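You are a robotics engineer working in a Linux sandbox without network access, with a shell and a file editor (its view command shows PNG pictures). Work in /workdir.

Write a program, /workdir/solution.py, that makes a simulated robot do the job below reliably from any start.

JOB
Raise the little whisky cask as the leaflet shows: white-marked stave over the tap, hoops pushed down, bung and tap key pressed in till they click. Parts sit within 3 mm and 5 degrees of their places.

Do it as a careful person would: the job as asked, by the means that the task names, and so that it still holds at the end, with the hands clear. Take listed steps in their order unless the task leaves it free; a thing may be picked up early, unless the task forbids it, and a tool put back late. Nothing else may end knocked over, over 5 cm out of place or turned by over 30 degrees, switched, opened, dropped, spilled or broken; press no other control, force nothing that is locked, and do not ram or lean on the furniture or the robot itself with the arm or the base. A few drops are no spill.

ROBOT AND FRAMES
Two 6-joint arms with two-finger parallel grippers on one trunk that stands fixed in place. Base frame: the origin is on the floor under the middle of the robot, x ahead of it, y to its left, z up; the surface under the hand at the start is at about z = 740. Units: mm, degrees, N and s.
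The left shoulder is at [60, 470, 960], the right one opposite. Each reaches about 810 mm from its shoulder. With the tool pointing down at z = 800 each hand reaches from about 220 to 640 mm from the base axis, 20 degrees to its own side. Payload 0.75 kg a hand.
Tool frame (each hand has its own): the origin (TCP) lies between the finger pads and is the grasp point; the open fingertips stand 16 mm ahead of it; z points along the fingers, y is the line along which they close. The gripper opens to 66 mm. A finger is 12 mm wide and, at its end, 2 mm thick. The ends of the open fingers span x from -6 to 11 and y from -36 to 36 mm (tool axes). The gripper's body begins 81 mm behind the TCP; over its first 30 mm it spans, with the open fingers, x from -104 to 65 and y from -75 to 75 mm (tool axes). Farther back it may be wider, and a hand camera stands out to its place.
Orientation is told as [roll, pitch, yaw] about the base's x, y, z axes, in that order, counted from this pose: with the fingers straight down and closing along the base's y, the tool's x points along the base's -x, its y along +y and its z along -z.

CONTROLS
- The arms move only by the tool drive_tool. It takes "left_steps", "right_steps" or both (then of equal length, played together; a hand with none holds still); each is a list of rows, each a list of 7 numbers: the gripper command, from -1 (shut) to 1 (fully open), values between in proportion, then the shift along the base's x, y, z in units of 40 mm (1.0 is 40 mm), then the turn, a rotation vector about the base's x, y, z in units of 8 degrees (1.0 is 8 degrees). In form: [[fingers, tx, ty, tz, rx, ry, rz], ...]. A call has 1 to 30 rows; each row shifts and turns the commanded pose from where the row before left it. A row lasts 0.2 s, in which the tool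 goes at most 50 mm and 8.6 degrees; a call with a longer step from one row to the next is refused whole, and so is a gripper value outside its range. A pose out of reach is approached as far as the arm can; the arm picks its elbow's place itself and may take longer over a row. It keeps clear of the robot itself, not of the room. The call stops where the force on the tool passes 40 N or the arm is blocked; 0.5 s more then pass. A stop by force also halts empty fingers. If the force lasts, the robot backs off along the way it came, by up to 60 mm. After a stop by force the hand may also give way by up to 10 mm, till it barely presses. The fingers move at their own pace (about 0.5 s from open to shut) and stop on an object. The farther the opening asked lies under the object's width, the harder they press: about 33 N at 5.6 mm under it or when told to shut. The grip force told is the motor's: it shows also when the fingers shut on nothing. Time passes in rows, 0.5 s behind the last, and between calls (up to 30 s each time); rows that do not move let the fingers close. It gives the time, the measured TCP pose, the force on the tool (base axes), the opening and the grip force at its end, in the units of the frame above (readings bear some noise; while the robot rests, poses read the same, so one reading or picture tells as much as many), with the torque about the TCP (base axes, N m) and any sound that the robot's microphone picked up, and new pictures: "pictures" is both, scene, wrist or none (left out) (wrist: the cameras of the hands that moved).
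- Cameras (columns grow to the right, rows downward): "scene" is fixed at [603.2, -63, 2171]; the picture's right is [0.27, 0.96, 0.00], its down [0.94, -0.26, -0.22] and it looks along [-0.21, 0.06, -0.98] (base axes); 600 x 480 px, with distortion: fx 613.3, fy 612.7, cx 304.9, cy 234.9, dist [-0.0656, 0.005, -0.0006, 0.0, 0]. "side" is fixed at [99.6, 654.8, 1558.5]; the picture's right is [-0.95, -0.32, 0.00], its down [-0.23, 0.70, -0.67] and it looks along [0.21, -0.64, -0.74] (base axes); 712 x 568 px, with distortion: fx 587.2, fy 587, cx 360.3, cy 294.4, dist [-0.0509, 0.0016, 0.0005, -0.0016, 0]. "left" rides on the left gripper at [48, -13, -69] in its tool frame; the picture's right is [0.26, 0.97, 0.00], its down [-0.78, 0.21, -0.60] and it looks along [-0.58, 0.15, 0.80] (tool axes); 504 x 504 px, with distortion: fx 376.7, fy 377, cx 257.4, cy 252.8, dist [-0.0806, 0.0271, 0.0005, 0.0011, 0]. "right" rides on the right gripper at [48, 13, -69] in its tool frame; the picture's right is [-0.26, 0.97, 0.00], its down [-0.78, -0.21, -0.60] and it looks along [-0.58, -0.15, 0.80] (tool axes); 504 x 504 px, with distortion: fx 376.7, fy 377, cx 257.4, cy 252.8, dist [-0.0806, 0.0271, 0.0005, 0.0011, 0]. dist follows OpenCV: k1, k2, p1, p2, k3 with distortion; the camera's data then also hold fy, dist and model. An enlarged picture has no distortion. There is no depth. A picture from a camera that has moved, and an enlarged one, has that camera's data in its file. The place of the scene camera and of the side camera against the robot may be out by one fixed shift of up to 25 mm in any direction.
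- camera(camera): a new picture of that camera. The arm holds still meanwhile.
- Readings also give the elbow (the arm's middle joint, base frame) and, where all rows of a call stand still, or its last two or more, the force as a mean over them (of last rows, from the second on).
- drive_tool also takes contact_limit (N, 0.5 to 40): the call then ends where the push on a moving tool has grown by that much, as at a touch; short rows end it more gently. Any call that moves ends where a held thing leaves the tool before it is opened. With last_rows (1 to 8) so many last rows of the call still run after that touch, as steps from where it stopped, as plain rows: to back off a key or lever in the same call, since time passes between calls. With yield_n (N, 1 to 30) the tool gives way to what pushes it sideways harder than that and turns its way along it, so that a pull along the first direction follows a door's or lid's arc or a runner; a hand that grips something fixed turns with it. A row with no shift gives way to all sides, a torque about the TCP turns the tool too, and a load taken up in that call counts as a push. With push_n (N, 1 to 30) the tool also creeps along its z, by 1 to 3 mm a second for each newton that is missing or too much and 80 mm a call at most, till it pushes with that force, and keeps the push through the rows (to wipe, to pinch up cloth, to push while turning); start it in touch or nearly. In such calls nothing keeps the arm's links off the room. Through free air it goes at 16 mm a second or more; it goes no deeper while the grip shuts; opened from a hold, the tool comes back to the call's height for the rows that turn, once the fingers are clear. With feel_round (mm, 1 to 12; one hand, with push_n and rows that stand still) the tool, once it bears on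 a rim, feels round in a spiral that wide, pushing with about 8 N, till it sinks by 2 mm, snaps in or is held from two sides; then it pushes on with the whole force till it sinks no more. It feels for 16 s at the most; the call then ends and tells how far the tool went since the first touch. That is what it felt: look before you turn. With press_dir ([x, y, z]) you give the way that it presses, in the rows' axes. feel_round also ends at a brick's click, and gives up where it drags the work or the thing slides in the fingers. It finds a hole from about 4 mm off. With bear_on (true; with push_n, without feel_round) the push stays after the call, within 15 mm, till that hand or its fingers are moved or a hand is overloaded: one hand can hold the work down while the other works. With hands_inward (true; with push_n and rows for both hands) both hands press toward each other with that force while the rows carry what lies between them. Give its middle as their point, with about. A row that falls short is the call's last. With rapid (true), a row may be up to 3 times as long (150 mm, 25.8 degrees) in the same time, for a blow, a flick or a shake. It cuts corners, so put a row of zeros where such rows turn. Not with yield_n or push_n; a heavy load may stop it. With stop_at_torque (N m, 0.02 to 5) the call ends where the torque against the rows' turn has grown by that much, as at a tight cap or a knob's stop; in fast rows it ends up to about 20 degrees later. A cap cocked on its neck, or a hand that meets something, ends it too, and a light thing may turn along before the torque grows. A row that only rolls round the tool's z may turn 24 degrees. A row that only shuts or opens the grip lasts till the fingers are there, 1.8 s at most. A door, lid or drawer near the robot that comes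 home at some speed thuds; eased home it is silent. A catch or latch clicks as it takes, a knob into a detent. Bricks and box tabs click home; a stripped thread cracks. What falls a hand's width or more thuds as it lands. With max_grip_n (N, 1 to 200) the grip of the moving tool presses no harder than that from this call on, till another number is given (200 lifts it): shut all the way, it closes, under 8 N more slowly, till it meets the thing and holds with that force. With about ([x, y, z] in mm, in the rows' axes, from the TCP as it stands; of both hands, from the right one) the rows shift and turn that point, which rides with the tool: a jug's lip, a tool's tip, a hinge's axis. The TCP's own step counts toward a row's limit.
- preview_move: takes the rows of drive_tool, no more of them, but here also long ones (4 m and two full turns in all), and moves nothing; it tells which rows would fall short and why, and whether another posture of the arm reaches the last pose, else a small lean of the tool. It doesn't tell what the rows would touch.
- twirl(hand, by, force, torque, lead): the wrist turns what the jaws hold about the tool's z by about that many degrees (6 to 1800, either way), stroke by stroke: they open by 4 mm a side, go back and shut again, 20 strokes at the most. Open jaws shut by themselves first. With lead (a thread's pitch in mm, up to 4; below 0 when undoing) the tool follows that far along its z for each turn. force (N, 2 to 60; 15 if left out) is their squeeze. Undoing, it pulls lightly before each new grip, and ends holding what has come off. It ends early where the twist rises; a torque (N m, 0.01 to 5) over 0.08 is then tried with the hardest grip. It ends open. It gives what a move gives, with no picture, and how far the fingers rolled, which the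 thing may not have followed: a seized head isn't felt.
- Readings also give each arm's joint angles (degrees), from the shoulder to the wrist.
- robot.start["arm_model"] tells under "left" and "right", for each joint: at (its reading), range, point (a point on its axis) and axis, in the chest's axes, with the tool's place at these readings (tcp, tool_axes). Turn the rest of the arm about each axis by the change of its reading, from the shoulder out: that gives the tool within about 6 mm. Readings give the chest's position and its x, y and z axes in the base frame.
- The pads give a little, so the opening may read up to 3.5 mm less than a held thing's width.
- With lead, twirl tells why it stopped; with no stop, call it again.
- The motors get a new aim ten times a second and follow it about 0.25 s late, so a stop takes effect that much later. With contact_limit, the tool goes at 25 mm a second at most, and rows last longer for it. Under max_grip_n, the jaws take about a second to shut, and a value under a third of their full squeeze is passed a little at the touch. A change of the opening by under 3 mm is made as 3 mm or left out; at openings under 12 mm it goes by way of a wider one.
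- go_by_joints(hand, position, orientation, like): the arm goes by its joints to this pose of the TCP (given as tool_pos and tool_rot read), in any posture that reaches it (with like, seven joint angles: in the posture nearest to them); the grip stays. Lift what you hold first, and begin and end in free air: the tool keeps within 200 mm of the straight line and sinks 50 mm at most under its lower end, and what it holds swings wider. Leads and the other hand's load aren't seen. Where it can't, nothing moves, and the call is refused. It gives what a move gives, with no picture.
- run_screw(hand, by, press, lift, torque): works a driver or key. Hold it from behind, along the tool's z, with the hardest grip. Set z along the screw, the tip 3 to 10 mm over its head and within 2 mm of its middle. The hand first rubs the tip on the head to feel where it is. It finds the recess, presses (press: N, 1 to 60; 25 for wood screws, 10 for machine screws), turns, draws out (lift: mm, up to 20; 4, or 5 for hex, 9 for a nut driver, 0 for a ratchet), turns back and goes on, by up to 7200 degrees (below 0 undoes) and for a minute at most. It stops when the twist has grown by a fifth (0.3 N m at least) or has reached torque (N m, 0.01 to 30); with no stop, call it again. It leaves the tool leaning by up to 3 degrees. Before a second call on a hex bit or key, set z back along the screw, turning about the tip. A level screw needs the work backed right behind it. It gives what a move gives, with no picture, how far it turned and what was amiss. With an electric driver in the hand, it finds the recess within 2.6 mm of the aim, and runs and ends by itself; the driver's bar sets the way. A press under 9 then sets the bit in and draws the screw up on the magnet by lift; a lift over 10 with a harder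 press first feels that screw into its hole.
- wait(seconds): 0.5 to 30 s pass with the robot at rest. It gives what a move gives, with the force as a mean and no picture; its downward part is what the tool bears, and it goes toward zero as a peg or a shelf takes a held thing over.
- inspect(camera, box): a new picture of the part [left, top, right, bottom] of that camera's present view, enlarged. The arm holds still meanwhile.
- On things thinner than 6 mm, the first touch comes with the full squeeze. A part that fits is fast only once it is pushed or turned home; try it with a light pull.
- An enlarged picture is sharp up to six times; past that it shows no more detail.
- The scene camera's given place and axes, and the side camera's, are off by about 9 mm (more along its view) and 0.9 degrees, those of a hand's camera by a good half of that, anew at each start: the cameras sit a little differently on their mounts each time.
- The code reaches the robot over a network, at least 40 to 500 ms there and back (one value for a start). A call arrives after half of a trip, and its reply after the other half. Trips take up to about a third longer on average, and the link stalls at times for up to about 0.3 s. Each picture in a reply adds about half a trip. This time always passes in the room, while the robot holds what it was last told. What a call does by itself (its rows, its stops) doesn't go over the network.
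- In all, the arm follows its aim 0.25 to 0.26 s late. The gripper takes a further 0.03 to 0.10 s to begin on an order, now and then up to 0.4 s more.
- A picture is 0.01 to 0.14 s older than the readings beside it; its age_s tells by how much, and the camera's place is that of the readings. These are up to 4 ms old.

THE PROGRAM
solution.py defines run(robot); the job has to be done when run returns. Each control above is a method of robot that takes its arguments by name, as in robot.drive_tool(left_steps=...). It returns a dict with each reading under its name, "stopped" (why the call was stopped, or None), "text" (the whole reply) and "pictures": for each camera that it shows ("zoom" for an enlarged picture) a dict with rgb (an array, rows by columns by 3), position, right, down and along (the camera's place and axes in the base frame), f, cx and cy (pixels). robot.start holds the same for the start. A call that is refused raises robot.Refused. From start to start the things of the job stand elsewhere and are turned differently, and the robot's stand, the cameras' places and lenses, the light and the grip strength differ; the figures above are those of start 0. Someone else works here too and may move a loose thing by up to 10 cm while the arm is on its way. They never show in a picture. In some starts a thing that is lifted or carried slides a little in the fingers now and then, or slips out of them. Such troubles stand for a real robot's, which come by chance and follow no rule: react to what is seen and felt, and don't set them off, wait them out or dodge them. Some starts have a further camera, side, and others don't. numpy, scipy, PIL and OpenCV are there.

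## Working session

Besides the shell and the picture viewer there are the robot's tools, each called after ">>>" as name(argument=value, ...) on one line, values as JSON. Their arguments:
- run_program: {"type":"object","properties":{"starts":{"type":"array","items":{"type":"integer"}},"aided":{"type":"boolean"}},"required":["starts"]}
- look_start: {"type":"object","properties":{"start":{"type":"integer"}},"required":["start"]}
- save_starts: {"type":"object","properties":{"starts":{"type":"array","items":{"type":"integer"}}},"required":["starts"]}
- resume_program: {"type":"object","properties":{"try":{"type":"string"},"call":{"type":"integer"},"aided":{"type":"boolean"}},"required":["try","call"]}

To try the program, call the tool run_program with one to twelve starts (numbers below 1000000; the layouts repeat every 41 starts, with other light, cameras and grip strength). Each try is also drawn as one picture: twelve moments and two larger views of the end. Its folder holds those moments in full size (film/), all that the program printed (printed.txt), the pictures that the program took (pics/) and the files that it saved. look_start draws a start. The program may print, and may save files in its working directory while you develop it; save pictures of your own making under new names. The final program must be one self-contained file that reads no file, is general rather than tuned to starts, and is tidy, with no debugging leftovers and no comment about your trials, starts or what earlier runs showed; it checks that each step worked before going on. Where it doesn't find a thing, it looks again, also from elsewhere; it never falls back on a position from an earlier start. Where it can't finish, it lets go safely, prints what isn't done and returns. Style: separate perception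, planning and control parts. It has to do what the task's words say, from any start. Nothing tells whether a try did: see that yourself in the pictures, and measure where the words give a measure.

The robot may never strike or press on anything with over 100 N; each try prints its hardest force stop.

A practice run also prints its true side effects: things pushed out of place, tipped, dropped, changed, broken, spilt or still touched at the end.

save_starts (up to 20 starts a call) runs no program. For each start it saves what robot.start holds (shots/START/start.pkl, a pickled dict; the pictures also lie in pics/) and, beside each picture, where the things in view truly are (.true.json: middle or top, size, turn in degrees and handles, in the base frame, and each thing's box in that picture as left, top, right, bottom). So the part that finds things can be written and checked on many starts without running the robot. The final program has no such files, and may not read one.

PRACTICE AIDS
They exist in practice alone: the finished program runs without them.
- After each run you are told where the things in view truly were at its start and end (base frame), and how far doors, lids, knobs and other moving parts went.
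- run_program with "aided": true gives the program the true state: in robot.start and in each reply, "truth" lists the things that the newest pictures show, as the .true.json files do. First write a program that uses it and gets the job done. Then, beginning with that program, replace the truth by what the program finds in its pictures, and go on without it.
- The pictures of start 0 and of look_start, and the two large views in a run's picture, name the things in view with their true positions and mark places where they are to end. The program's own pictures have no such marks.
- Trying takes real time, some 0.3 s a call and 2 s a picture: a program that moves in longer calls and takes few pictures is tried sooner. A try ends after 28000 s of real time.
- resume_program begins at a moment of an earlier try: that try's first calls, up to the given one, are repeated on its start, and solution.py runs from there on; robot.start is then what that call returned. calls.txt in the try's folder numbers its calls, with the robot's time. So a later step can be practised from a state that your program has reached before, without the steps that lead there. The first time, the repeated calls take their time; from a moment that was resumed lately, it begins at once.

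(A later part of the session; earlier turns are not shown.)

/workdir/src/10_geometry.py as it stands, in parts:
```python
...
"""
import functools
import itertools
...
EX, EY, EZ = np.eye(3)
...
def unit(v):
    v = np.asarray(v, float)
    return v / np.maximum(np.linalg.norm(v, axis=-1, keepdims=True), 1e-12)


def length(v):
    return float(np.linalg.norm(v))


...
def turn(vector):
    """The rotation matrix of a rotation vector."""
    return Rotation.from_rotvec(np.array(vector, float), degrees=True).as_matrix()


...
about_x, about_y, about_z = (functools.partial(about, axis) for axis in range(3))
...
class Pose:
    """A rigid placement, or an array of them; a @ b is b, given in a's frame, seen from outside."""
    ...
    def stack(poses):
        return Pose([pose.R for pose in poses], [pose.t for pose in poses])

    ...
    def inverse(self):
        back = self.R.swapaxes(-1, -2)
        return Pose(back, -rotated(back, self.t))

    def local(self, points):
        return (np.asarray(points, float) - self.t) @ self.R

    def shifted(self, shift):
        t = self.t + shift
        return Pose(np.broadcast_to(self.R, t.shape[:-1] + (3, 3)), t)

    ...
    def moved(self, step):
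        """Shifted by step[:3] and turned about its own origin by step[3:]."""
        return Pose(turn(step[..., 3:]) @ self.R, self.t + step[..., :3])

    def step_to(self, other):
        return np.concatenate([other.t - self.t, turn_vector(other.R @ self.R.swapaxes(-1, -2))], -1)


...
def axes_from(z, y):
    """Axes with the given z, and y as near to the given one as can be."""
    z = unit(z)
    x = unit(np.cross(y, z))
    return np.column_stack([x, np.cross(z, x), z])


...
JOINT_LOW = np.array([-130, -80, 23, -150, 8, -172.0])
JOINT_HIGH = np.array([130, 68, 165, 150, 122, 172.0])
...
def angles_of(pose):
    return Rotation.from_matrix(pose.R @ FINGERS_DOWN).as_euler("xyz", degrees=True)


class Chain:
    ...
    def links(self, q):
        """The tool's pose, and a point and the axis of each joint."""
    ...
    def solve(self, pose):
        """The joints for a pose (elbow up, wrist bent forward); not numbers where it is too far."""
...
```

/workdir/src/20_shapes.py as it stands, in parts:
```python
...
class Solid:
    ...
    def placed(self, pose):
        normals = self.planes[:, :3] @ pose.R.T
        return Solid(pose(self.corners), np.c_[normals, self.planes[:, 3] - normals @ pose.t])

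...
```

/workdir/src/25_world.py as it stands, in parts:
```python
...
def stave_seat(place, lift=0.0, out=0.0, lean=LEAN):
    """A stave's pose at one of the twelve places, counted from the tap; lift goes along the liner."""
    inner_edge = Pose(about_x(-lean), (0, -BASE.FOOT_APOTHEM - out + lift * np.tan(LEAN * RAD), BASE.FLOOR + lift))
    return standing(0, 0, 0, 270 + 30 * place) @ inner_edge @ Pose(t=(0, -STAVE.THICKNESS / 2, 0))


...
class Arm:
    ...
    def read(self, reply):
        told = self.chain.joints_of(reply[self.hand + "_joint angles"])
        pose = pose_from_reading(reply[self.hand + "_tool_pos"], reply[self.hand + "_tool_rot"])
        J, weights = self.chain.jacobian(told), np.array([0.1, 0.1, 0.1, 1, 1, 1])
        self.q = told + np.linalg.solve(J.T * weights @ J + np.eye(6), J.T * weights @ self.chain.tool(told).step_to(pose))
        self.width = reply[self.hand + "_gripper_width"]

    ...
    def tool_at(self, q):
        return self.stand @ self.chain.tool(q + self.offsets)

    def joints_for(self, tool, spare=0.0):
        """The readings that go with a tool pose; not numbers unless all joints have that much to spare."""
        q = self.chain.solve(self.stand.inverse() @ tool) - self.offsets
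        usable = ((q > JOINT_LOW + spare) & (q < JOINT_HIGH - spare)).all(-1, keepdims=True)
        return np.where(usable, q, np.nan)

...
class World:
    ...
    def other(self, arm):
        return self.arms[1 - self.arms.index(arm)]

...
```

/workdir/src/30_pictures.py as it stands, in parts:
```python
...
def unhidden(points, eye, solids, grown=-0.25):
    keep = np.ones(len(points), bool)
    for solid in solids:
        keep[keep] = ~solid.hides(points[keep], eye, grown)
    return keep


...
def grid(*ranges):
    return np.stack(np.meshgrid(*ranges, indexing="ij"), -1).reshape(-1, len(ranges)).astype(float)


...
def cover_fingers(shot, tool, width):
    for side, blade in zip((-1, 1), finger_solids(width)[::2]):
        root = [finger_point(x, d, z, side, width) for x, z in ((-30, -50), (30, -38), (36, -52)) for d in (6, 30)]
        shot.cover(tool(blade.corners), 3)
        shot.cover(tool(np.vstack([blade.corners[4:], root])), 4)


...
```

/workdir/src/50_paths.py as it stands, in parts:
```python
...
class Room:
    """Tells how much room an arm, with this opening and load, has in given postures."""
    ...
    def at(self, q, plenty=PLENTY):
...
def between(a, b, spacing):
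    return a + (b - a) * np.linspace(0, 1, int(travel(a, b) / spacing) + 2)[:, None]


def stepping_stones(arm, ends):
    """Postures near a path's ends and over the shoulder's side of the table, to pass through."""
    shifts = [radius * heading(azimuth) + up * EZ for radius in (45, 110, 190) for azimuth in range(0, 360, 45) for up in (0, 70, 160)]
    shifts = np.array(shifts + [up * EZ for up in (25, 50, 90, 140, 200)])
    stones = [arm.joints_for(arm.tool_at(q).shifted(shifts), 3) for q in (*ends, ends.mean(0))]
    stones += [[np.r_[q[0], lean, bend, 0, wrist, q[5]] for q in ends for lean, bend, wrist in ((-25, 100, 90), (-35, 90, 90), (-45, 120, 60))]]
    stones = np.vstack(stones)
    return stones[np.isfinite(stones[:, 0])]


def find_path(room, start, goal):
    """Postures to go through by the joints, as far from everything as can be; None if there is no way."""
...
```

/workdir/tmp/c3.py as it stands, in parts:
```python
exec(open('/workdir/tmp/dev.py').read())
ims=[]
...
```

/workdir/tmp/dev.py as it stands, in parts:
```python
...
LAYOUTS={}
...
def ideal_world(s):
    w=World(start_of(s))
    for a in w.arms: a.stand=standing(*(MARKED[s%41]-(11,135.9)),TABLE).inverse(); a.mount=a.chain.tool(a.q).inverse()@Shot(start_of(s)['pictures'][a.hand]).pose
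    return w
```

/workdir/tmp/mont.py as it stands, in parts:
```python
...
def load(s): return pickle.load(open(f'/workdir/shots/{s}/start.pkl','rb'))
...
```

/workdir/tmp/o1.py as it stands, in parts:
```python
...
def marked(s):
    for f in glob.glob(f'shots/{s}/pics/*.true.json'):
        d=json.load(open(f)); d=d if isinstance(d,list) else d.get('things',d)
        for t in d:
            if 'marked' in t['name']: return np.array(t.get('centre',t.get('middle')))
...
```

View /workdir/tmp/a.png

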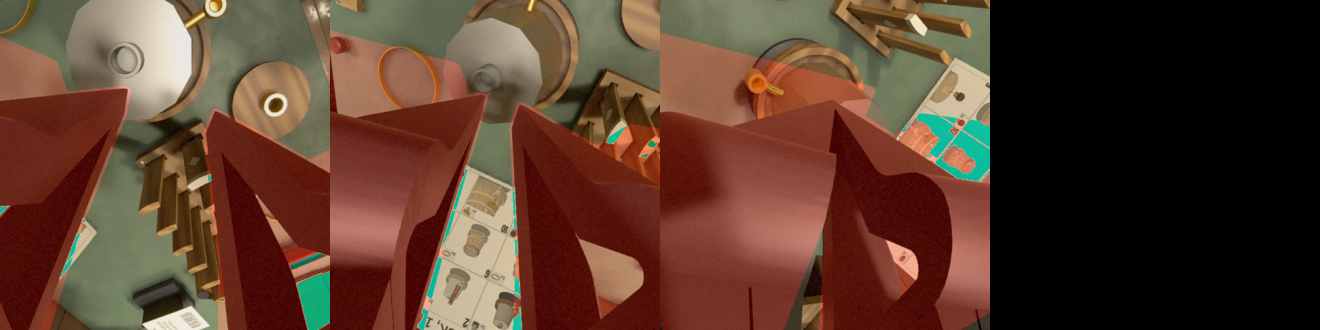

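```bash
cd /workdir && sed -i 's/((-30, -50), (30, -38), (36, -52))/((-30, -50), (22, -38), (25, -52))/' src/30_pictures.py && cat > src/55_routes.py <<'E'

# ======================================================================================
# Planning: grips, routes from station to station, and views
# ======================================================================================

PAD = np.array([2.8, 0.0, 10.0])


class Grips:
    """Ways to hold a thing: tool poses in its frame, its width there, and what each way costs."""

    def __init__(self, ways):
        poses, widths, openings, costs = zip(*ways)
        self.poses, self.widths, self.openings, self.costs = Pose.stack(poses), *map(np.array, (widths, openings, costs))


def pinch(point, toward, across, tilt, pad=PAD):
    """The two tool poses that close along across on a point, the fingers tilted from toward about that line."""
    fingers = turn(unit(across) * tilt) @ toward
    return [Pose(R, point - R @ pad) for R in (axes_from(fingers, across), axes_from(fingers, -np.asarray(across)))]


STAVE_GRIPS = Grips([(pose, STAVE.THICKNESS, 20, 0.6 * (tilt / 60) ** 2 + 0.06 * (12 - depth))
                     for tilt in range(-70, 71, 10) for depth in (12, 7)
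                     for pose in pinch((0, 0, STAVE.LENGTH - depth), -EZ, EY, tilt)])


class Station:
    """A pose in which a thing can rest, and its poses on the way there from free air."""

    def __init__(self, *way, place=None):
        self.way, self.pose, self.place = way, way[-1], place


def groove_station(place, pose=None, over_tap=False):
    lift = 40 if over_tap else 21
    return Station(stave_seat(place, lift, 13, 3), stave_seat(place, lift, 0, 3), stave_seat(place, 0, 0, 3),
                   pose or stave_seat(place), place=place)


def open_station(pose, lift=52):
    return Station(pose.shifted(lift * EZ), pose)


def standoff(tool):
    """Where the empty hand waits, wide open, before it goes in to this pose."""
    back = tool.shifted(-22 * tool.R[..., 2])
    return back.shifted(np.maximum(tool.t[..., 2] + 30 - back.t[..., 2], 62 - back(FINGERTIP)[..., 2])[..., None] * EZ)


def strain(q):
    """A cost for postures near the joints' limits."""
    return (np.maximum(0, 1 - np.minimum(q - JOINT_LOW, JOINT_HIGH - q) / 25) ** 2).sum(-1)


def grip_costs(arm, grips, station, solids):
    """What each grip costs this arm at a station: infinite if out of reach or without room."""
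    tools = [pose @ grips.poses for pose in station.way]
    waiting = standoff(tools[-1])
    halfway = Pose(waiting.R, (waiting.t + 2 * tools[-1].t) / 3)
    postures = np.array([arm.joints_for(tool, 4) for tool in [*tools, halfway, waiting]])
    costs = np.nan_to_num(grips.costs / 2 + 0.4 * strain(postures).max(0), nan=np.inf)
    for width, opening in set(zip(grips.widths, grips.openings)):
        some = np.flatnonzero(np.isfinite(costs) & (grips.widths == width) & (grips.openings == opening))
        if len(some):
            rooms = [Room(arm, solids, gap).at(postures[stage, some], 8) - less
                     for stage, gap, less in ((0, width, 2), (-3, opening, 0), (-2, opening, 0), (-1, 66, 3))]
            least = np.min(rooms, axis=0)
            costs[some] += np.where(least > 0.7, 0.1 * np.maximum(4 - least, 0) ** 2, np.inf)
    return costs


Move = collections.namedtuple("Move", "arm grip start end")


def cheapest_route(arms, starts, relays, goals, costs_at):
    """(cost, moves) from one of the starts to one of the goals, by way of relays if need be."""
    stations = [*starts, *relays, *goals]
    table = np.array([[costs_at(arm, station) for arm in arms] for station in stations])
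    pairs = (table[:, None] + table[None]).reshape(len(stations), len(stations), -1)
    steps = pairs.min(2) + 1.5
    steps[:, :len(starts)] = steps[-len(goals):] = np.inf
    total, previous, _ = dijkstra(steps, indices=range(len(starts)), return_predecessors=True, min_only=True)
    here = len(stations) - len(goals) + total[-len(goals):].argmin()
    cost, moves = total[here], []
    while np.isfinite(cost) and here >= len(starts):
        arm, grip = divmod(pairs[previous[here], here].argmin(), table.shape[2])
        moves.insert(0, Move(arms[arm], grip, stations[previous[here]], stations[here]))
        here = previous[here]
    return cost, moves


def stave_order(world, marked):
    """The (stave, place) pairs in an order in which the arms can reach them all.

    The ring is taken apart in thought, the handiest place first, and raised the other way round.
    """
    arms = world.arms
    slots = {stave: open_station(stave.pose) for stave in world.staves if stave is not marked}
    at_slots = {(arm, station): grip_costs(arm, STAVE_GRIPS, station, world.solids([stave]))
                for stave, station in slots.items() for arm in arms}
    for costs in at_slots.values():
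        costs += 0.01 * np.isfinite(costs).sum()
    grooves, filled, order = [groove_station(place) for place in range(12)], set(range(12)), []

    @functools.cache
    def at_groove(arm, place, neighbours):
        solids = world.solids() + [STAVE.solids[0].placed(stave_seat(other)) for other in neighbours]
        return grip_costs(arm, STAVE_GRIPS, grooves[place], solids)

    def costs_at(arm, station):
        if station.place is None:
            return at_slots[arm, station]
        return at_groove(arm, station.place, frozenset(others & {(station.place + side) % 12 for side in (-1, 1)}))

    for _ in range(11):
        options = []
        for place in filled - {0}:
            others = filled - {place}
            relays = [grooves[free] for free in range(12) if free not in filled]
            cost, moves = cheapest_route(arms, list(slots.values()), relays, [grooves[place]], costs_at)
            beside = sum((place + side) % 12 in others for side in (-1, 1))
            options.append((cost + 0.6 * (place < 6) + 0.3 * beside, place, moves))
        _, place, moves = min(options, key=lambda option: option[0])
        stave = next(stave for stave, station in slots.items() if not moves or station is moves[0].start)
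        del slots[stave]
        filled.remove(place)
        order.append((stave, place))
    return [(marked, 0)] + order[::-1]


AIM_RAY = unit([0, -0.2, 1])


def view_postures(arm, centre, distances, elevations):
    """Postures in which the hand's camera looks at a point through the gap of the open fingers."""
    distance, elevation, azimuth, roll = grid(distances, elevations, np.arange(0, 360, 20), np.arange(0, 360, 30)).T
    R = about_z(azimuth) @ about_y(-90 - elevation) @ about_z(roll)
    cameras = Pose(R @ axes_from(AIM_RAY, EY).T, centre - R[..., 2] * distance[:, None])
    q = arm.joints_for(cameras @ arm.mount.inverse(), 8)
    return q[np.isfinite(q[:, 0])]


def best_view(room, postures, costs, points, solids):
    """The cheap posture with room around it from which most of the points can be seen, or None."""
    order = np.argsort(costs)[:400]
    order = order[room.at(postures[order]) > 22][:60] if len(order) else order
    if not len(order):
        return None
    eyes = (room.arm.tool_at(postures[order]) @ room.arm.mount).t
    seen = np.array([unhidden(points, eye, solids).mean() for eye in eyes])
    return postures[order[np.argmin(costs[order] + 2500 * (1 - seen))]]

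E
cat > src/60_servo.py <<'E'

# ======================================================================================
# Control: moving the soft arms
# ======================================================================================

class Mishap(Exception):
    """A step did not go as planned."""


ROW_UNITS = np.array([40, 40, 40, 8, 8, 8.0])
ROW_TIME = 0.2
SAG_PER_NM = np.array([0, 0.15, 0.095, 0.8, 0.65, 0])
FRICTION = np.array([0.14, 0.58, 0.38, 0.17, 0.18, 0.15])


class Servo:
    """Drives one arm.  Its joints sag and stick, so the command has to lead them."""

    def __init__(self, robot, world, arm):
        self.robot, self.world, self.arm = robot, world, arm
        self.aim, self.aim_known, self.fingers = arm.q, False, 1.0
        self.way, self.bias, self.trim, self.friction = np.zeros(6), np.zeros(6), np.zeros(6), FRICTION.copy()
        self.reply = None

    def call(self, control, **arguments):
        try:
            self.reply = getattr(self.robot, control)(**arguments)
        except self.robot.Refused as refusal:
            raise Mishap(f"{control} was refused: {refusal}") from refusal
        for arm in self.world.arms:
            arm.read(self.reply)
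        if self.reply["stopped"]:
            self.aim, self.aim_known = self.arm.q, False
            raise Mishap(self.reply["stopped"])

    def sag(self, q):
        tool, points, axes = self.arm.chain.links(q)
        torque = 0
        for mass, centre, joints in ((0.8, points[..., 2, :], 2), (0.65, points[..., 3, :], 3), (0.8, tool((-5, 0, -116)), 6)):
            lever = (np.cross(centre[..., None, :] - points, -EZ) * axes).sum(-1) / 1000
            torque = torque + 9.81 * mass * lever * (np.arange(6) < joints)
        return SAG_PER_NM * torque - self.bias

    def command_for(self, q):
        return q - self.sag(q) + self.friction * self.way + self.trim

    def take_over(self):
        """Name the commanded pose outright, so that later rows count from a known one."""
        self.way, self.trim = np.zeros(6), np.zeros(6)
        aim = self.command_for(self.arm.q)
        pose = self.arm.chain.tool(aim)
        with contextlib.suppress(Mishap):
            self.call("go_by_joints", hand=self.arm.hand, position=pose.t.tolist(), orientation=angles_of(pose).tolist(),
                      like=np.insert(aim * self.arm.chain.signs, 2, 0).tolist())
            self.aim, self.aim_known = aim, True

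    def play(self, aims):
        """Send these commanded postures as rows, in as few calls as can be."""
        chain, fine = self.arm.chain, [self.aim]
        for aim in aims:
            step = chain.tool(fine[-1]).step_to(chain.tool(aim))
            parts = int(max(length(step[:3]) / 44, length(step[3:]) / 8.0)) + 1
            fine += list(np.linspace(fine[-1], aim, parts + 1)[1:])
        poses = chain.tool(np.array(fine))
        rows = np.c_[np.full(len(fine) - 1, self.fingers), np.round(poses[:-1].step_to(poses[1:]) / ROW_UNITS, 6)]
        for first in range(0, len(rows), 30):
            self.call("drive_tool", **{self.arm.hand + "_steps": rows[first:first + 30].tolist()})
            self.aim = fine[min(first + 30, len(rows))]

    def rest(self, rows=1):
        self.play([self.aim] * rows)

    def go(self, postures, speed):
        """Through these postures at about this speed (mm/s), easing in and out of each."""
        aims, here = [], self.arm.q
        for q in postures:
            if not np.isfinite(q).all():
                raise Mishap("a pose is out of reach")
            self.way = np.where(np.abs(q - here) > 0.12, np.sign(q - here), self.way)
            poses = self.arm.chain.tool(np.linspace(here, q, 9))
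            steps = poses[:-1].step_to(poses[1:]) * 8
            needed = max(np.linalg.norm(steps[:, :3], axis=1).max() / (speed * ROW_TIME),
                         np.linalg.norm(steps[:, 3:], axis=1).max() / min(7.5, speed / 12))
            pace = np.r_[0.25, 0.65, np.ones(int(needed - 0.8)), 0.65, 0.25] if needed > 1.8 else np.array([0.3, 0.7])
            aims += list(self.command_for(here + np.outer(np.cumsum(pace) / pace.sum(), q - here)))
            here = q
        self.play(aims + aims[-1:])

    def travel(self, postures, speed=170):
        """A move through free air; where it ends tells of the joints' sag and friction."""
        if not self.aim_known:
            self.take_over()
        before = ([self.arm.q] + list(postures))[-2]
        self.trim = np.zeros(6)
        self.go(postures, speed)
        short = np.clip(postures[-1] - self.arm.q, -0.6, 0.6) * (np.abs(postures[-1] - before) > 1.5)
        self.bias += 0.08 * short
        self.friction = np.clip(self.friction + 0.06 * short * self.way, 0.4 * FRICTION, 2.5 * FRICTION)

    def line(self, tool, speed):
        """In a straight line to a true tool pose."""
        start = self.arm.tool
        step = start.step_to(tool)
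        shares = np.linspace(0, 1, int(length(step[:3]) / 18 + length(step[3:]) / 12) + 2)[1:]
        self.trim *= 0.5
        self.go(self.arm.joints_for(start.moved(np.outer(shares, step))), speed)

    def settle(self, tool, tolerance, points=((0, 0, 0),), weights=(1, 1, 1), tries=4):
        """Correct what is left of a move, till these points of the tool's frame are near enough."""
        q = self.arm.joints_for(tool)
        for _ in range(tries if np.isfinite(q).all() else 0):
            if np.linalg.norm((tool(points) - self.arm.tool(points)) * weights, axis=1).max() < tolerance:
                break
            error = np.clip(q - self.arm.q, -1, 1)
            way = np.where(np.abs(error) > 0.1, np.sign(error), self.way)
            aim = self.aim + 0.8 * error + 0.8 * self.friction * (way - self.way)
            self.way, self.trim = way, self.trim + 0.8 * error
            self.play([aim, aim])

    def open_to(self, width):
        if self.fingers != width / 33 - 1:
            self.fingers = width / 33 - 1
            self.rest(2)

    def shut(self):
        self.fingers = -1.0
        self.rest(3)

E
cat > tmp/r2.py <<'E'
exec(open('/workdir/tmp/dev.py').read())
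for m,s in sorted(LAYOUTS.items(),key=lambda k:-np.hypot(k[0][0]-71,k[0][1]-606)):
    w=ideal_world(s); t0=time.time(); order=stave_order(w,w.staves[0]); t1=time.time(); out=[]; filled=set(); worst=0; fails=0
    for a in w.arms: a.q=np.array([0,-45,120,0,70,0.])
    for st,k in order:
        solids=w.solids([st])
        cost,moves=cheapest_route(w.arms,[open_station(st.pose)],[groove_station(j) for j in range(1,12) if j not in filled and j!=k],[groove_station(k,over_tap=k==0)],lambda a,x:grip_costs(a,STAVE_GRIPS,x,solids))
        out.append(f'{w.staves.index(st)}'+''.join(f'>{mv.arm.hand[0]}{(mv.grip//4)*10-70}>{mv.end.place}' for mv in moves)+('' if moves else f'>FAIL{k}'))
        for mv in moves:
            a=mv.arm; g=STAVE_GRIPS.poses[mv.grip]; t=time.time()
            p=find_path(Room(a,solids+[LOOSE_LAYER],9,g.local(STAVE.skin),w.other(a)),a.joints_for(mv.start.way[0]@g),a.joints_for(mv.end.way[0]@g)); worst=max(worst,time.time()-t)
            if p is None: out[-1]+='!NOPATH'
        st.pose=stave_seat(k); filled.add(k)
    print(tuple(map(int,m)),f'{t1-t0:.1f}s {time.time()-t1:.1f}s {worst:.1f}s',' '.join(out))
E
sed -i 's/^import functools/import collections\nimport contextlib\nimport functools/' src/10_geometry.py; timeout 550 python tmp/r2.py
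```

```text
(361, -20) 0.4s 3.0s 0.8s 0>r0>0 11>l-40>1>r0>4 9>l-40>1>r0>3 8>l-50>11 10>l40>7>r0>10 6>r-40>2 7>l-40>1 5>r-40>5!NOPATH 4>r-20>9 2>r-10>8 3>r-30>7 1>r-10>6
(461, 81) 0.3s 3.8s 0.9s 0>l-30>0 4>l-40>2>r-10>5 6>l-40>2>r-10>4 11>l-30>1>r0>3 9>l-40>2>r-30>6!NOPATH 7>l-30>1>r30>9 5>l-30>1>r20>10 2>l-40>11 3>l-40>2 1>l-30>1 8>l30>7 10>l30>8
(461, 130) 0.3s 5.3s 1.0s 0>l-20>0 8>l-30>2>r-30>5!NOPATH 9>l-30>2>r-30>4!NOPATH 11>l20>9>l40>6 5>l-20>1>r30>10!NOPATH 2>l-50>3 7>l-30>2!NOPATH 3>l-20>1 6>l20>7 4>l20>8 10>l20>9 1>l-30>11
(411, 130) 0.4s 4.6s 1.0s 0>l-10>0 6>l-20>2>r-10>5 8>l-20>2>r-10>4!NOPATH 4>l-40>3!NOPATH 2>l-20>2 10>l-10>1 11>l20>6 9>l20>7 7>l10>8 3>l10>9 5>l10>10 1>l-10>11
(511, 231) 0.4s 2.6s 1.2s 0>l-10>0 6>FAIL5 4>FAIL4 7>l0>10>l30>6 5>l-30>3!NOPATH 1>l-20>2 3>l-10>1 8>l20>7 2>l10>8 9>l10>9 10>l10>10 11>l-10>11
(461, 180) 0.3s 3.6s 0.9s 0>l-10>0 6>l-30>3>r-30>5!NOPATH 4>l-30>3>r-30>4!NOPATH 2>l-30>3 8>l-20>2 7>l-10>1 10>l30>6 9>l10>7 3>l10>8 5>l10>9 11>l10>10 1>l-10>11
(361, 131) 0.4s 3.2s 0.9s 0>l0>0 8>l-10>1>r0>4 6>l-30>3!NOPATH 2>l-10>2 4>l-10>1 10>l30>5 11>l20>6 9>l10>7 7>l0>8 3>l0>11 5>l0>10 1>l0>9
(411, 180) 0.4s 3.0s 1.2s 0>l0>0 2>l-20>3>r-20>4 4>l30>5 6>l-20>3!NOPATH 8>l-10>2 10>l0>1 9>l10>6 7>l10>7 5>l0>8 1>l0>11 3>l0>10 11>l0>9
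(461, 230) 0.3s 3.7s 1.2s 0>l0>0 4>l20>6>l50>5 2>l-40>4 6>l-20>3!NOPATH 5>l-10>2!NOPATH 7>l0>1 8>l20>6 3>l10>7 1>l0>8 9>l0>11 10>l0>10 11>l0>9
(361, 180) 0.4s 2.3s 0.3s 0>l0>0 2>l-30>4 4>l-10>3 6>l0>2 8>l0>1 10>l10>5 5>l0>6 7>l0>11 9>l0>10 11>l0>9 1>l0>8 3>l0>7
(411, 230) 0.4s 3.6s 1.2s 0>l0>0 2>l0>1 4>l0>2 6>l-10>3!NOPATH 8>l-10>4 5>l10>5 7>l0>6 3>l0>7 1>l0>8 9>l0>11 10>l0>10 11>l0>9
(361, 230) 0.4s 2.9s 1.2s 0>l0>0 2>l0>1 4>l0>2 6>l0>3!NOPATH 5>l0>4 7>l0>5 8>l0>11 9>l0>10 10>l0>9 3>l0>8 1>l0>7 11>l0>6
(411, 280) 0.4s 3.1s 1.2s 0>l0>0 2>l0>1 4>l0>2 6>l0>3!NOPATH 3>l0>4 5>l0>5 7>l0>11 8>l0>10 9>l0>9 1>l-10>8 10>l10>7 11>l0>6
(411, 330) 0.4s 5.0s 1.3s 0>l0>0 2>l0>1 3>l0>2!NOPATH 4>l0>3!NOPATH 10>l0>4!NOPATH 5>l0>5 6>l0>11 8>l0>10 11>l0>9 1>l-10>8 7>l10>7 9>l0>6
```

```bash
cd /workdir && python - <<'E'
s=open('src/50_paths.py').read()
a=s.index('def stepping_stones')
s=s[:a]+'''def stepping_stones(arm, ends, dice, count=700):
    """Postures to pass through: near a path's ends, round the cask, and anywhere between."""
    share = np.clip(dice.uniform(-0.6, 1.6, (count, 1)), 0, 1)
    mixed = ends[0] + share * (ends[1] - ends[0])
    tools = Pose(about_z(dice.uniform(-180, 180, count) * (dice.random(count) < 0.5)), np.zeros(3)) @ arm.tool_at(mixed)
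    shifts = (dice.normal(0, 1, (count, 3)) + 0.7 * EZ) * dice.choice([25, 50, 100], (count, 1))
    drawn_in = np.clip(mixed + dice.normal(0, 15, (count, 6)) + (0, -30, 25, 0, 0, 0), JOINT_LOW + 4, JOINT_HIGH - 4)
    stones = np.vstack([arm.joints_for(tools.shifted(shifts), 3), drawn_in[:count // 5]])
    stones = stones[np.isfinite(stones[:, 0])]
    return stones[np.argsort(travel(stones[:, None], ends).sum(1) * dice.uniform(1, 1.4, len(stones)))]


def find_path(room, start, goal):
    """Postures to go through by the joints, as far from everything as can be; None if there is no way."""
    ends = np.array([start, goal])
    at_ends, dice = room.at(ends), np.random.default_rng(0)

    def passable(q):
        needed = np.minimum(wanted, (at_ends - 2 + 0.1 * np.maximum(travel(q[:, None], ends) - 30, 0)).min(1))
        return room.at(q, wanted) >= needed

    def open_way(a, b):
        return all(passable(between(a, b, spacing)).all() for spacing in (70, max(wanted * 0.6, 6)))

    def straightened(path):
        kept = [0]
        while kept[-1] < len(path) - 1:
            ahead = range(len(path) - 1, kept[-1] + 1, -1)
            kept.append(next((k for k in ahead if open_way(path[kept[-1]], path[k])), kept[-1] + 1))
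        return [path[k] for k in kept[1:]]

    for wanted in (24, 16, 10, 6):
        if open_way(start, goal):
            return [goal]
        trees = [[[start]], [[goal]]]
        stones = stepping_stones(room.arm, ends, dice)
        for stone in stones[passable(stones)]:
            reached = []
            for tree in trees:
                branch = tree[travel(np.array([path[-1] for path in tree]), stone).argmin()]
                if open_way(branch[-1], stone):
                    tree.append(branch + [stone])
                    reached.append(branch)
            if len(reached) == 2:
                return straightened(reached[0] + [stone] + reached[1][::-1])
    return None

'''
open('src/50_paths.py','w').write(s)
s=open('tmp/r2.py').read()
s=s.replace("if p is None: out[-1]+='!NOPATH'","if p is None: out[-1]+='!NOPATH'\n            else: P=np.array([a.joints_for(mv.start.way[0]@g)]+p); fails=max(fails,travel(P[1:],P[:-1]).sum()-travel(P[0],P[-1]))").replace("' '.join(out))","round(fails),' '.join(o for o in out if '!' in o or 'F' in o))")
open('tmp/r2.py','w').write(s)
E
timeout 550 python tmp/r2.py; cat > tmp/r3.py <<'E'
exec(open('/workdir/tmp/dev.py').read())
w=ideal_world(10); a=w.arms[1]; G=STAVE_GRIPS
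for k in (2,3,4,5,10,11):
    st=groove_station(k); tools=[p@G.poses for p in st.way]; tools.append(standoff(tools[-1]))
    idx=range(12) if k<8 else range(48,60)
    q=np.array([a.chain.solve(a.stand.inverse()@t) for t in tools]); c=grip_costs(a,G,st,w.solids())
    for i in idx:
        if np.isfinite(q[:,i]).all() and i%4>=0: print(k,(i//4)*10-70,i%4,q[3,i].round(),'minJ3',q[:,i,2].min().round(),'room',Room(a,w.solids(),20).at(q[3,i]).round(1),Room(a,w.solids(),66).at(q[4,i]).round(1),c[i].round(1))
E
timeout 100 python tmp/r3.py | head -40
```

```text
(361, -20) 0.6s 3.3s 0.2s 434 
(461, 81) 0.3s 2.7s 0.2s 433 
(461, 130) 0.3s 2.6s 0.3s 455 
(411, 130) 0.4s 2.2s 0.2s 430 
(511, 231) 0.3s 1.9s 0.2s 450 6>FAIL5 4>FAIL4
(461, 180) 0.3s 2.2s 0.2s 370 
(361, 131) 0.4s 2.4s 0.2s 318 
(411, 180) 0.4s 2.1s 0.2s 371 
(461, 230) 0.4s 2.1s 0.2s 339 
(361, 180) 0.4s 2.3s 0.2s 389 
(411, 230) 0.4s 2.2s 0.2s 306 
(361, 230) 0.5s 2.1s 0.2s 303 
(411, 280) 0.4s 2.1s 0.2s 612 
(411, 330) 0.4s 2.5s 0.3s 391 
3 -70 0 [ 65.  57.  47. -74.  64.  90.] minJ3 47.0 room [13.6] [21.9] 0.5
3 -70 1 [ 65.  57.  48. -75.  64. -89.] minJ3 48.0 room [12.2] [22.] 0.5
3 -70 2 [ 65.  57.  46. -74.  64.  90.] minJ3 46.0 room [18.6] [26.9] 0.7
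3 -70 3 [ 65.  57.  47. -74.  64. -89.] minJ3 47.0 room [17.2] [26.8] 0.7
3 -60 0 [ 64.  58.  37. -60.  67.  77.] minJ3 37.0 room [13.] [21.3] 0.5
3 -60 1 [  64.   58.   39.  -60.   66. -101.] minJ3 39.0 room [13.6] [21.9] 0.5
3 -60 2 [ 64.  58.  37. -60.  67.  76.] minJ3 37.0 room [18.] [26.3] 0.7
3 -60 3 [  64.   58.   38.  -60.   67. -102.] minJ3 38.0 room [18.6] [26.9] 0.6
3 -50 1 [  62.   64.   21.  -47.   75. -116.] minJ3 21.0 room [13.1] [21.4] inf
3 -50 3 [  62.   66.   17.  -46.   77. -118.] minJ3 17.0 room [18.1] [26.4] inf
4 -70 0 [ 56.  44.  73. -98.  26. 104.] minJ3 73.0 room [13.6] [21.9] 0.5
4 -70 1 [  56.   44.   73. -100.   26.  -74.] minJ3 73.0 room [12.2] [22.] 0.5
4 -70 2 [ 56.  43.  72. -97.  26. 102.] minJ3 72.0 room [18.6] [26.9] 0.6
4 -70 3 [ 56.  43.  73. -99.  26. -76.] minJ3 73.0 room [17.2] [26.8] 0.6
4 -60 0 [ 55.  44.  65. -62.  28.  68.] minJ3 65.0 room [13.] [21.3] 0.3
4 -60 1 [  55.   44.   66.  -64.   27. -110.] minJ3 66.0 room [13.6] [21.9] 0.3
4 -60 2 [ 55.  44.  65. -60.  28.  66.] minJ3 64.0 room [18.] [26.3] 0.5
4 -60 3 [  55.   43.   66.  -62.   28. -111.] minJ3 66.0 room [18.6] [26.9] 0.5
4 -50 0 [ 55.  47.  53. -36.  39.  42.] minJ3 53.0 room [12.6] [20.9] 0.2
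4 -50 1 [  55.   46.   56.  -37.   38. -136.] minJ3 55.0 room [13.1] [21.4] 0.2
4 -50 2 [ 55.  47.  53. -36.  40.  42.] minJ3 52.0 room [17.6] [25.9] 0.4
4 -50 3 [  55.   46.   55.  -37.   38. -137.] minJ3 54.0 room [18.1] [26.4] 0.4
5 -70 0 [  45.   46.   67.  104.   13. -114.] minJ3 64.0 room [13.6] [21.9] 0.7
5 -70 1 [ 44.  46.  68. 108.  14.  62.] minJ3 65.0 room [12.2] [22.] 0.7
5 -70 2 [  45.   46.   67.  101.   13. -112.] minJ3 64.0 room [18.6] [26.9] 0.8
5 -70 3 [ 44.  46.  68. 105.  13.  64.] minJ3 65.0 room [17.2] [26.8] 0.8
5 -60 0 [ 45.  47.  60.  37.  17. -47.] minJ3 55.0 room [13.] [21.3] 0.5
5 -60 1 [ 45.  47.  61.  40.  16. 130.] minJ3 57.0 room [13.6] [21.9] 0.5
5 -60 2 [ 45.  46.  59.  36.  18. -46.] minJ3 55.0 room [18.] [26.3] 0.6
5 -60 3 [ 45.  46.  61.  38.  17. 131.] minJ3 57.0 room [18.6] [26.9] 0.6
5 -50 0 [ 46.  51.  47.  14.  34. -24.] minJ3 40.0 room [12.6] [20.9] 0.3
5 -50 1 [ 46.  50.  49.  14.  32. 155.] minJ3 43.0 room [13.1] [21.4] 0.3
5 -50 2 [ 46.  50.  46.  13.  34. -24.] minJ3 39.0 room [17.6] [25.9] 0.5
5 -50 3 [ 46.  50.  49.  14.  33. 155.] minJ3 42.0 room [18.1] [26.4] 0.4
10 60 0 [  63.   54.   47.  -51.   34. -112.] minJ3 37.0 room [13.6] [21.9] 0.5
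10 60 1 [ 63.  54.  45. -50.  35.  66.] minJ3 35.0 room [13.] [21.3] 0.6
10 60 2 [  63.   54.   47.  -50.   34. -113.] minJ3 37.0 room [18.6] [26.9] 0.7
10 60 3 [ 63.  54.  45. -49.  35.  65.] minJ3 34.0 room [18.] [26.3] 0.7
10 70 0 [ 64.  53.  55. -81.  30. -83.] minJ3 48.0 room [12.2] [22.] 0.5
10 70 1 [ 64.  53.  54. -80.  30.  95.] minJ3 47.0 room [13.6] [21.9] 0.5
```

```bash
cd /workdir && cat > tmp/r3.py <<'E'
exec(open('/workdir/tmp/dev.py').read())
w=ideal_world(10); G=STAVE_GRIPS; w.staves[0].pose=stave_seat(0)
for a in w.arms:
    print([int(np.isfinite(grip_costs(a,G,groove_station(k),w.solids([w.staves[6]]))).sum()) for k in range(12)],[int(np.isfinite(grip_costs(a,G,open_station(t.pose),w.solids([t]))).sum()) for t in w.staves])
print([(w.staves.index(s),k) for s,k in stave_order(ideal_world(10),None)] if 0 else '')
solids=w.solids([w.staves[6]])
print(cheapest_route(w.arms,[open_station(w.staves[6].pose)],[groove_station(3)],[groove_station(5)],lambda a,x:grip_costs(a,G,x,solids)))
E
timeout 100 python tmp/r3.py; grep -n "LAYOUTS" tmp/dev.py; python -c "
import pickle; M=pickle.load(open('/workdir/tmp/marked.pkl','rb')); print(M[10],M[13])"
```

```text
[30, 15, 16, 13, 0, 0, 17, 23, 13, 21, 20, 33] [29, 23, 40, 21, 40, 23, 39, 25, 26, 18, 15, 13]
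[10, 0, 0, 0, 16, 12, 0, 0, 0, 0, 0, 1] [12, 0, 0, 0, 0, 0, 0, 0, 0, 0, 0, 0]

(np.float64(inf), [])
17:LAYOUTS={}
18:for _s,_m in sorted(MARKED.items()): LAYOUTS.setdefault(tuple(_m),_s)
[511 231] [511 231]
```

```bash
cd /workdir; ls; ls src tmp runs; wc -l src/*
```

```text
pics
runs
shots
solution.py
src
start0
tmp
runs:
003_start1
004_start2
005_start2
006_start2
007_start1
007_start10
007_start2
007_start6
008_start1
008_start2
008_start6
009_start1
009_start2
009_start6
010_start1
010_start2
010_start6
011_start2

src:
10_geometry.py
20_shapes.py
25_world.py
30_pictures.py
35_calibration.py
50_paths.py
55_routes.py
60_servo.py
geo.py
kin0.py
kin1.py

tmp:
a.png
b.png
ba.py
ba2.py
ba3.py
c.png
c1.pkl
c1.py
c2.py
c3.py
dev.py
f1.py
f2.py
f3.py
fing.pkl
g.pkl
g1.py
g2.pkl
grid.py
k1.py
k2.py
k3.py
k4.py
k5.py
k6.py
k7.py
log.pkl
m0.png
m12.png
m18.png
m24.png
m30.png
m36.png
m6.png
marked.pkl
mock0.py
model0.py
mont.py
nom.pkl
o00.png
o01.png
o02.png
o03.png
o04.png
o05.png
o06.png
o07.png
o08.png
o09.png
o1.py
o10.png
o11.png
o2.py
poses.pkl
prev.txt
r1.py
r2.py
r3.py
tr.py
tri.py
  201 src/10_geometry.py
  191 src/20_shapes.py
   91 src/25_world.py
  279 src/30_pictures.py
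   97 src/35_calibration.py
   96 src/50_paths.py
  153 src/55_routes.py
  128 src/60_servo.py
   93 src/geo.py
   32 src/kin0.py
   31 src/kin1.py
 1392 total
```

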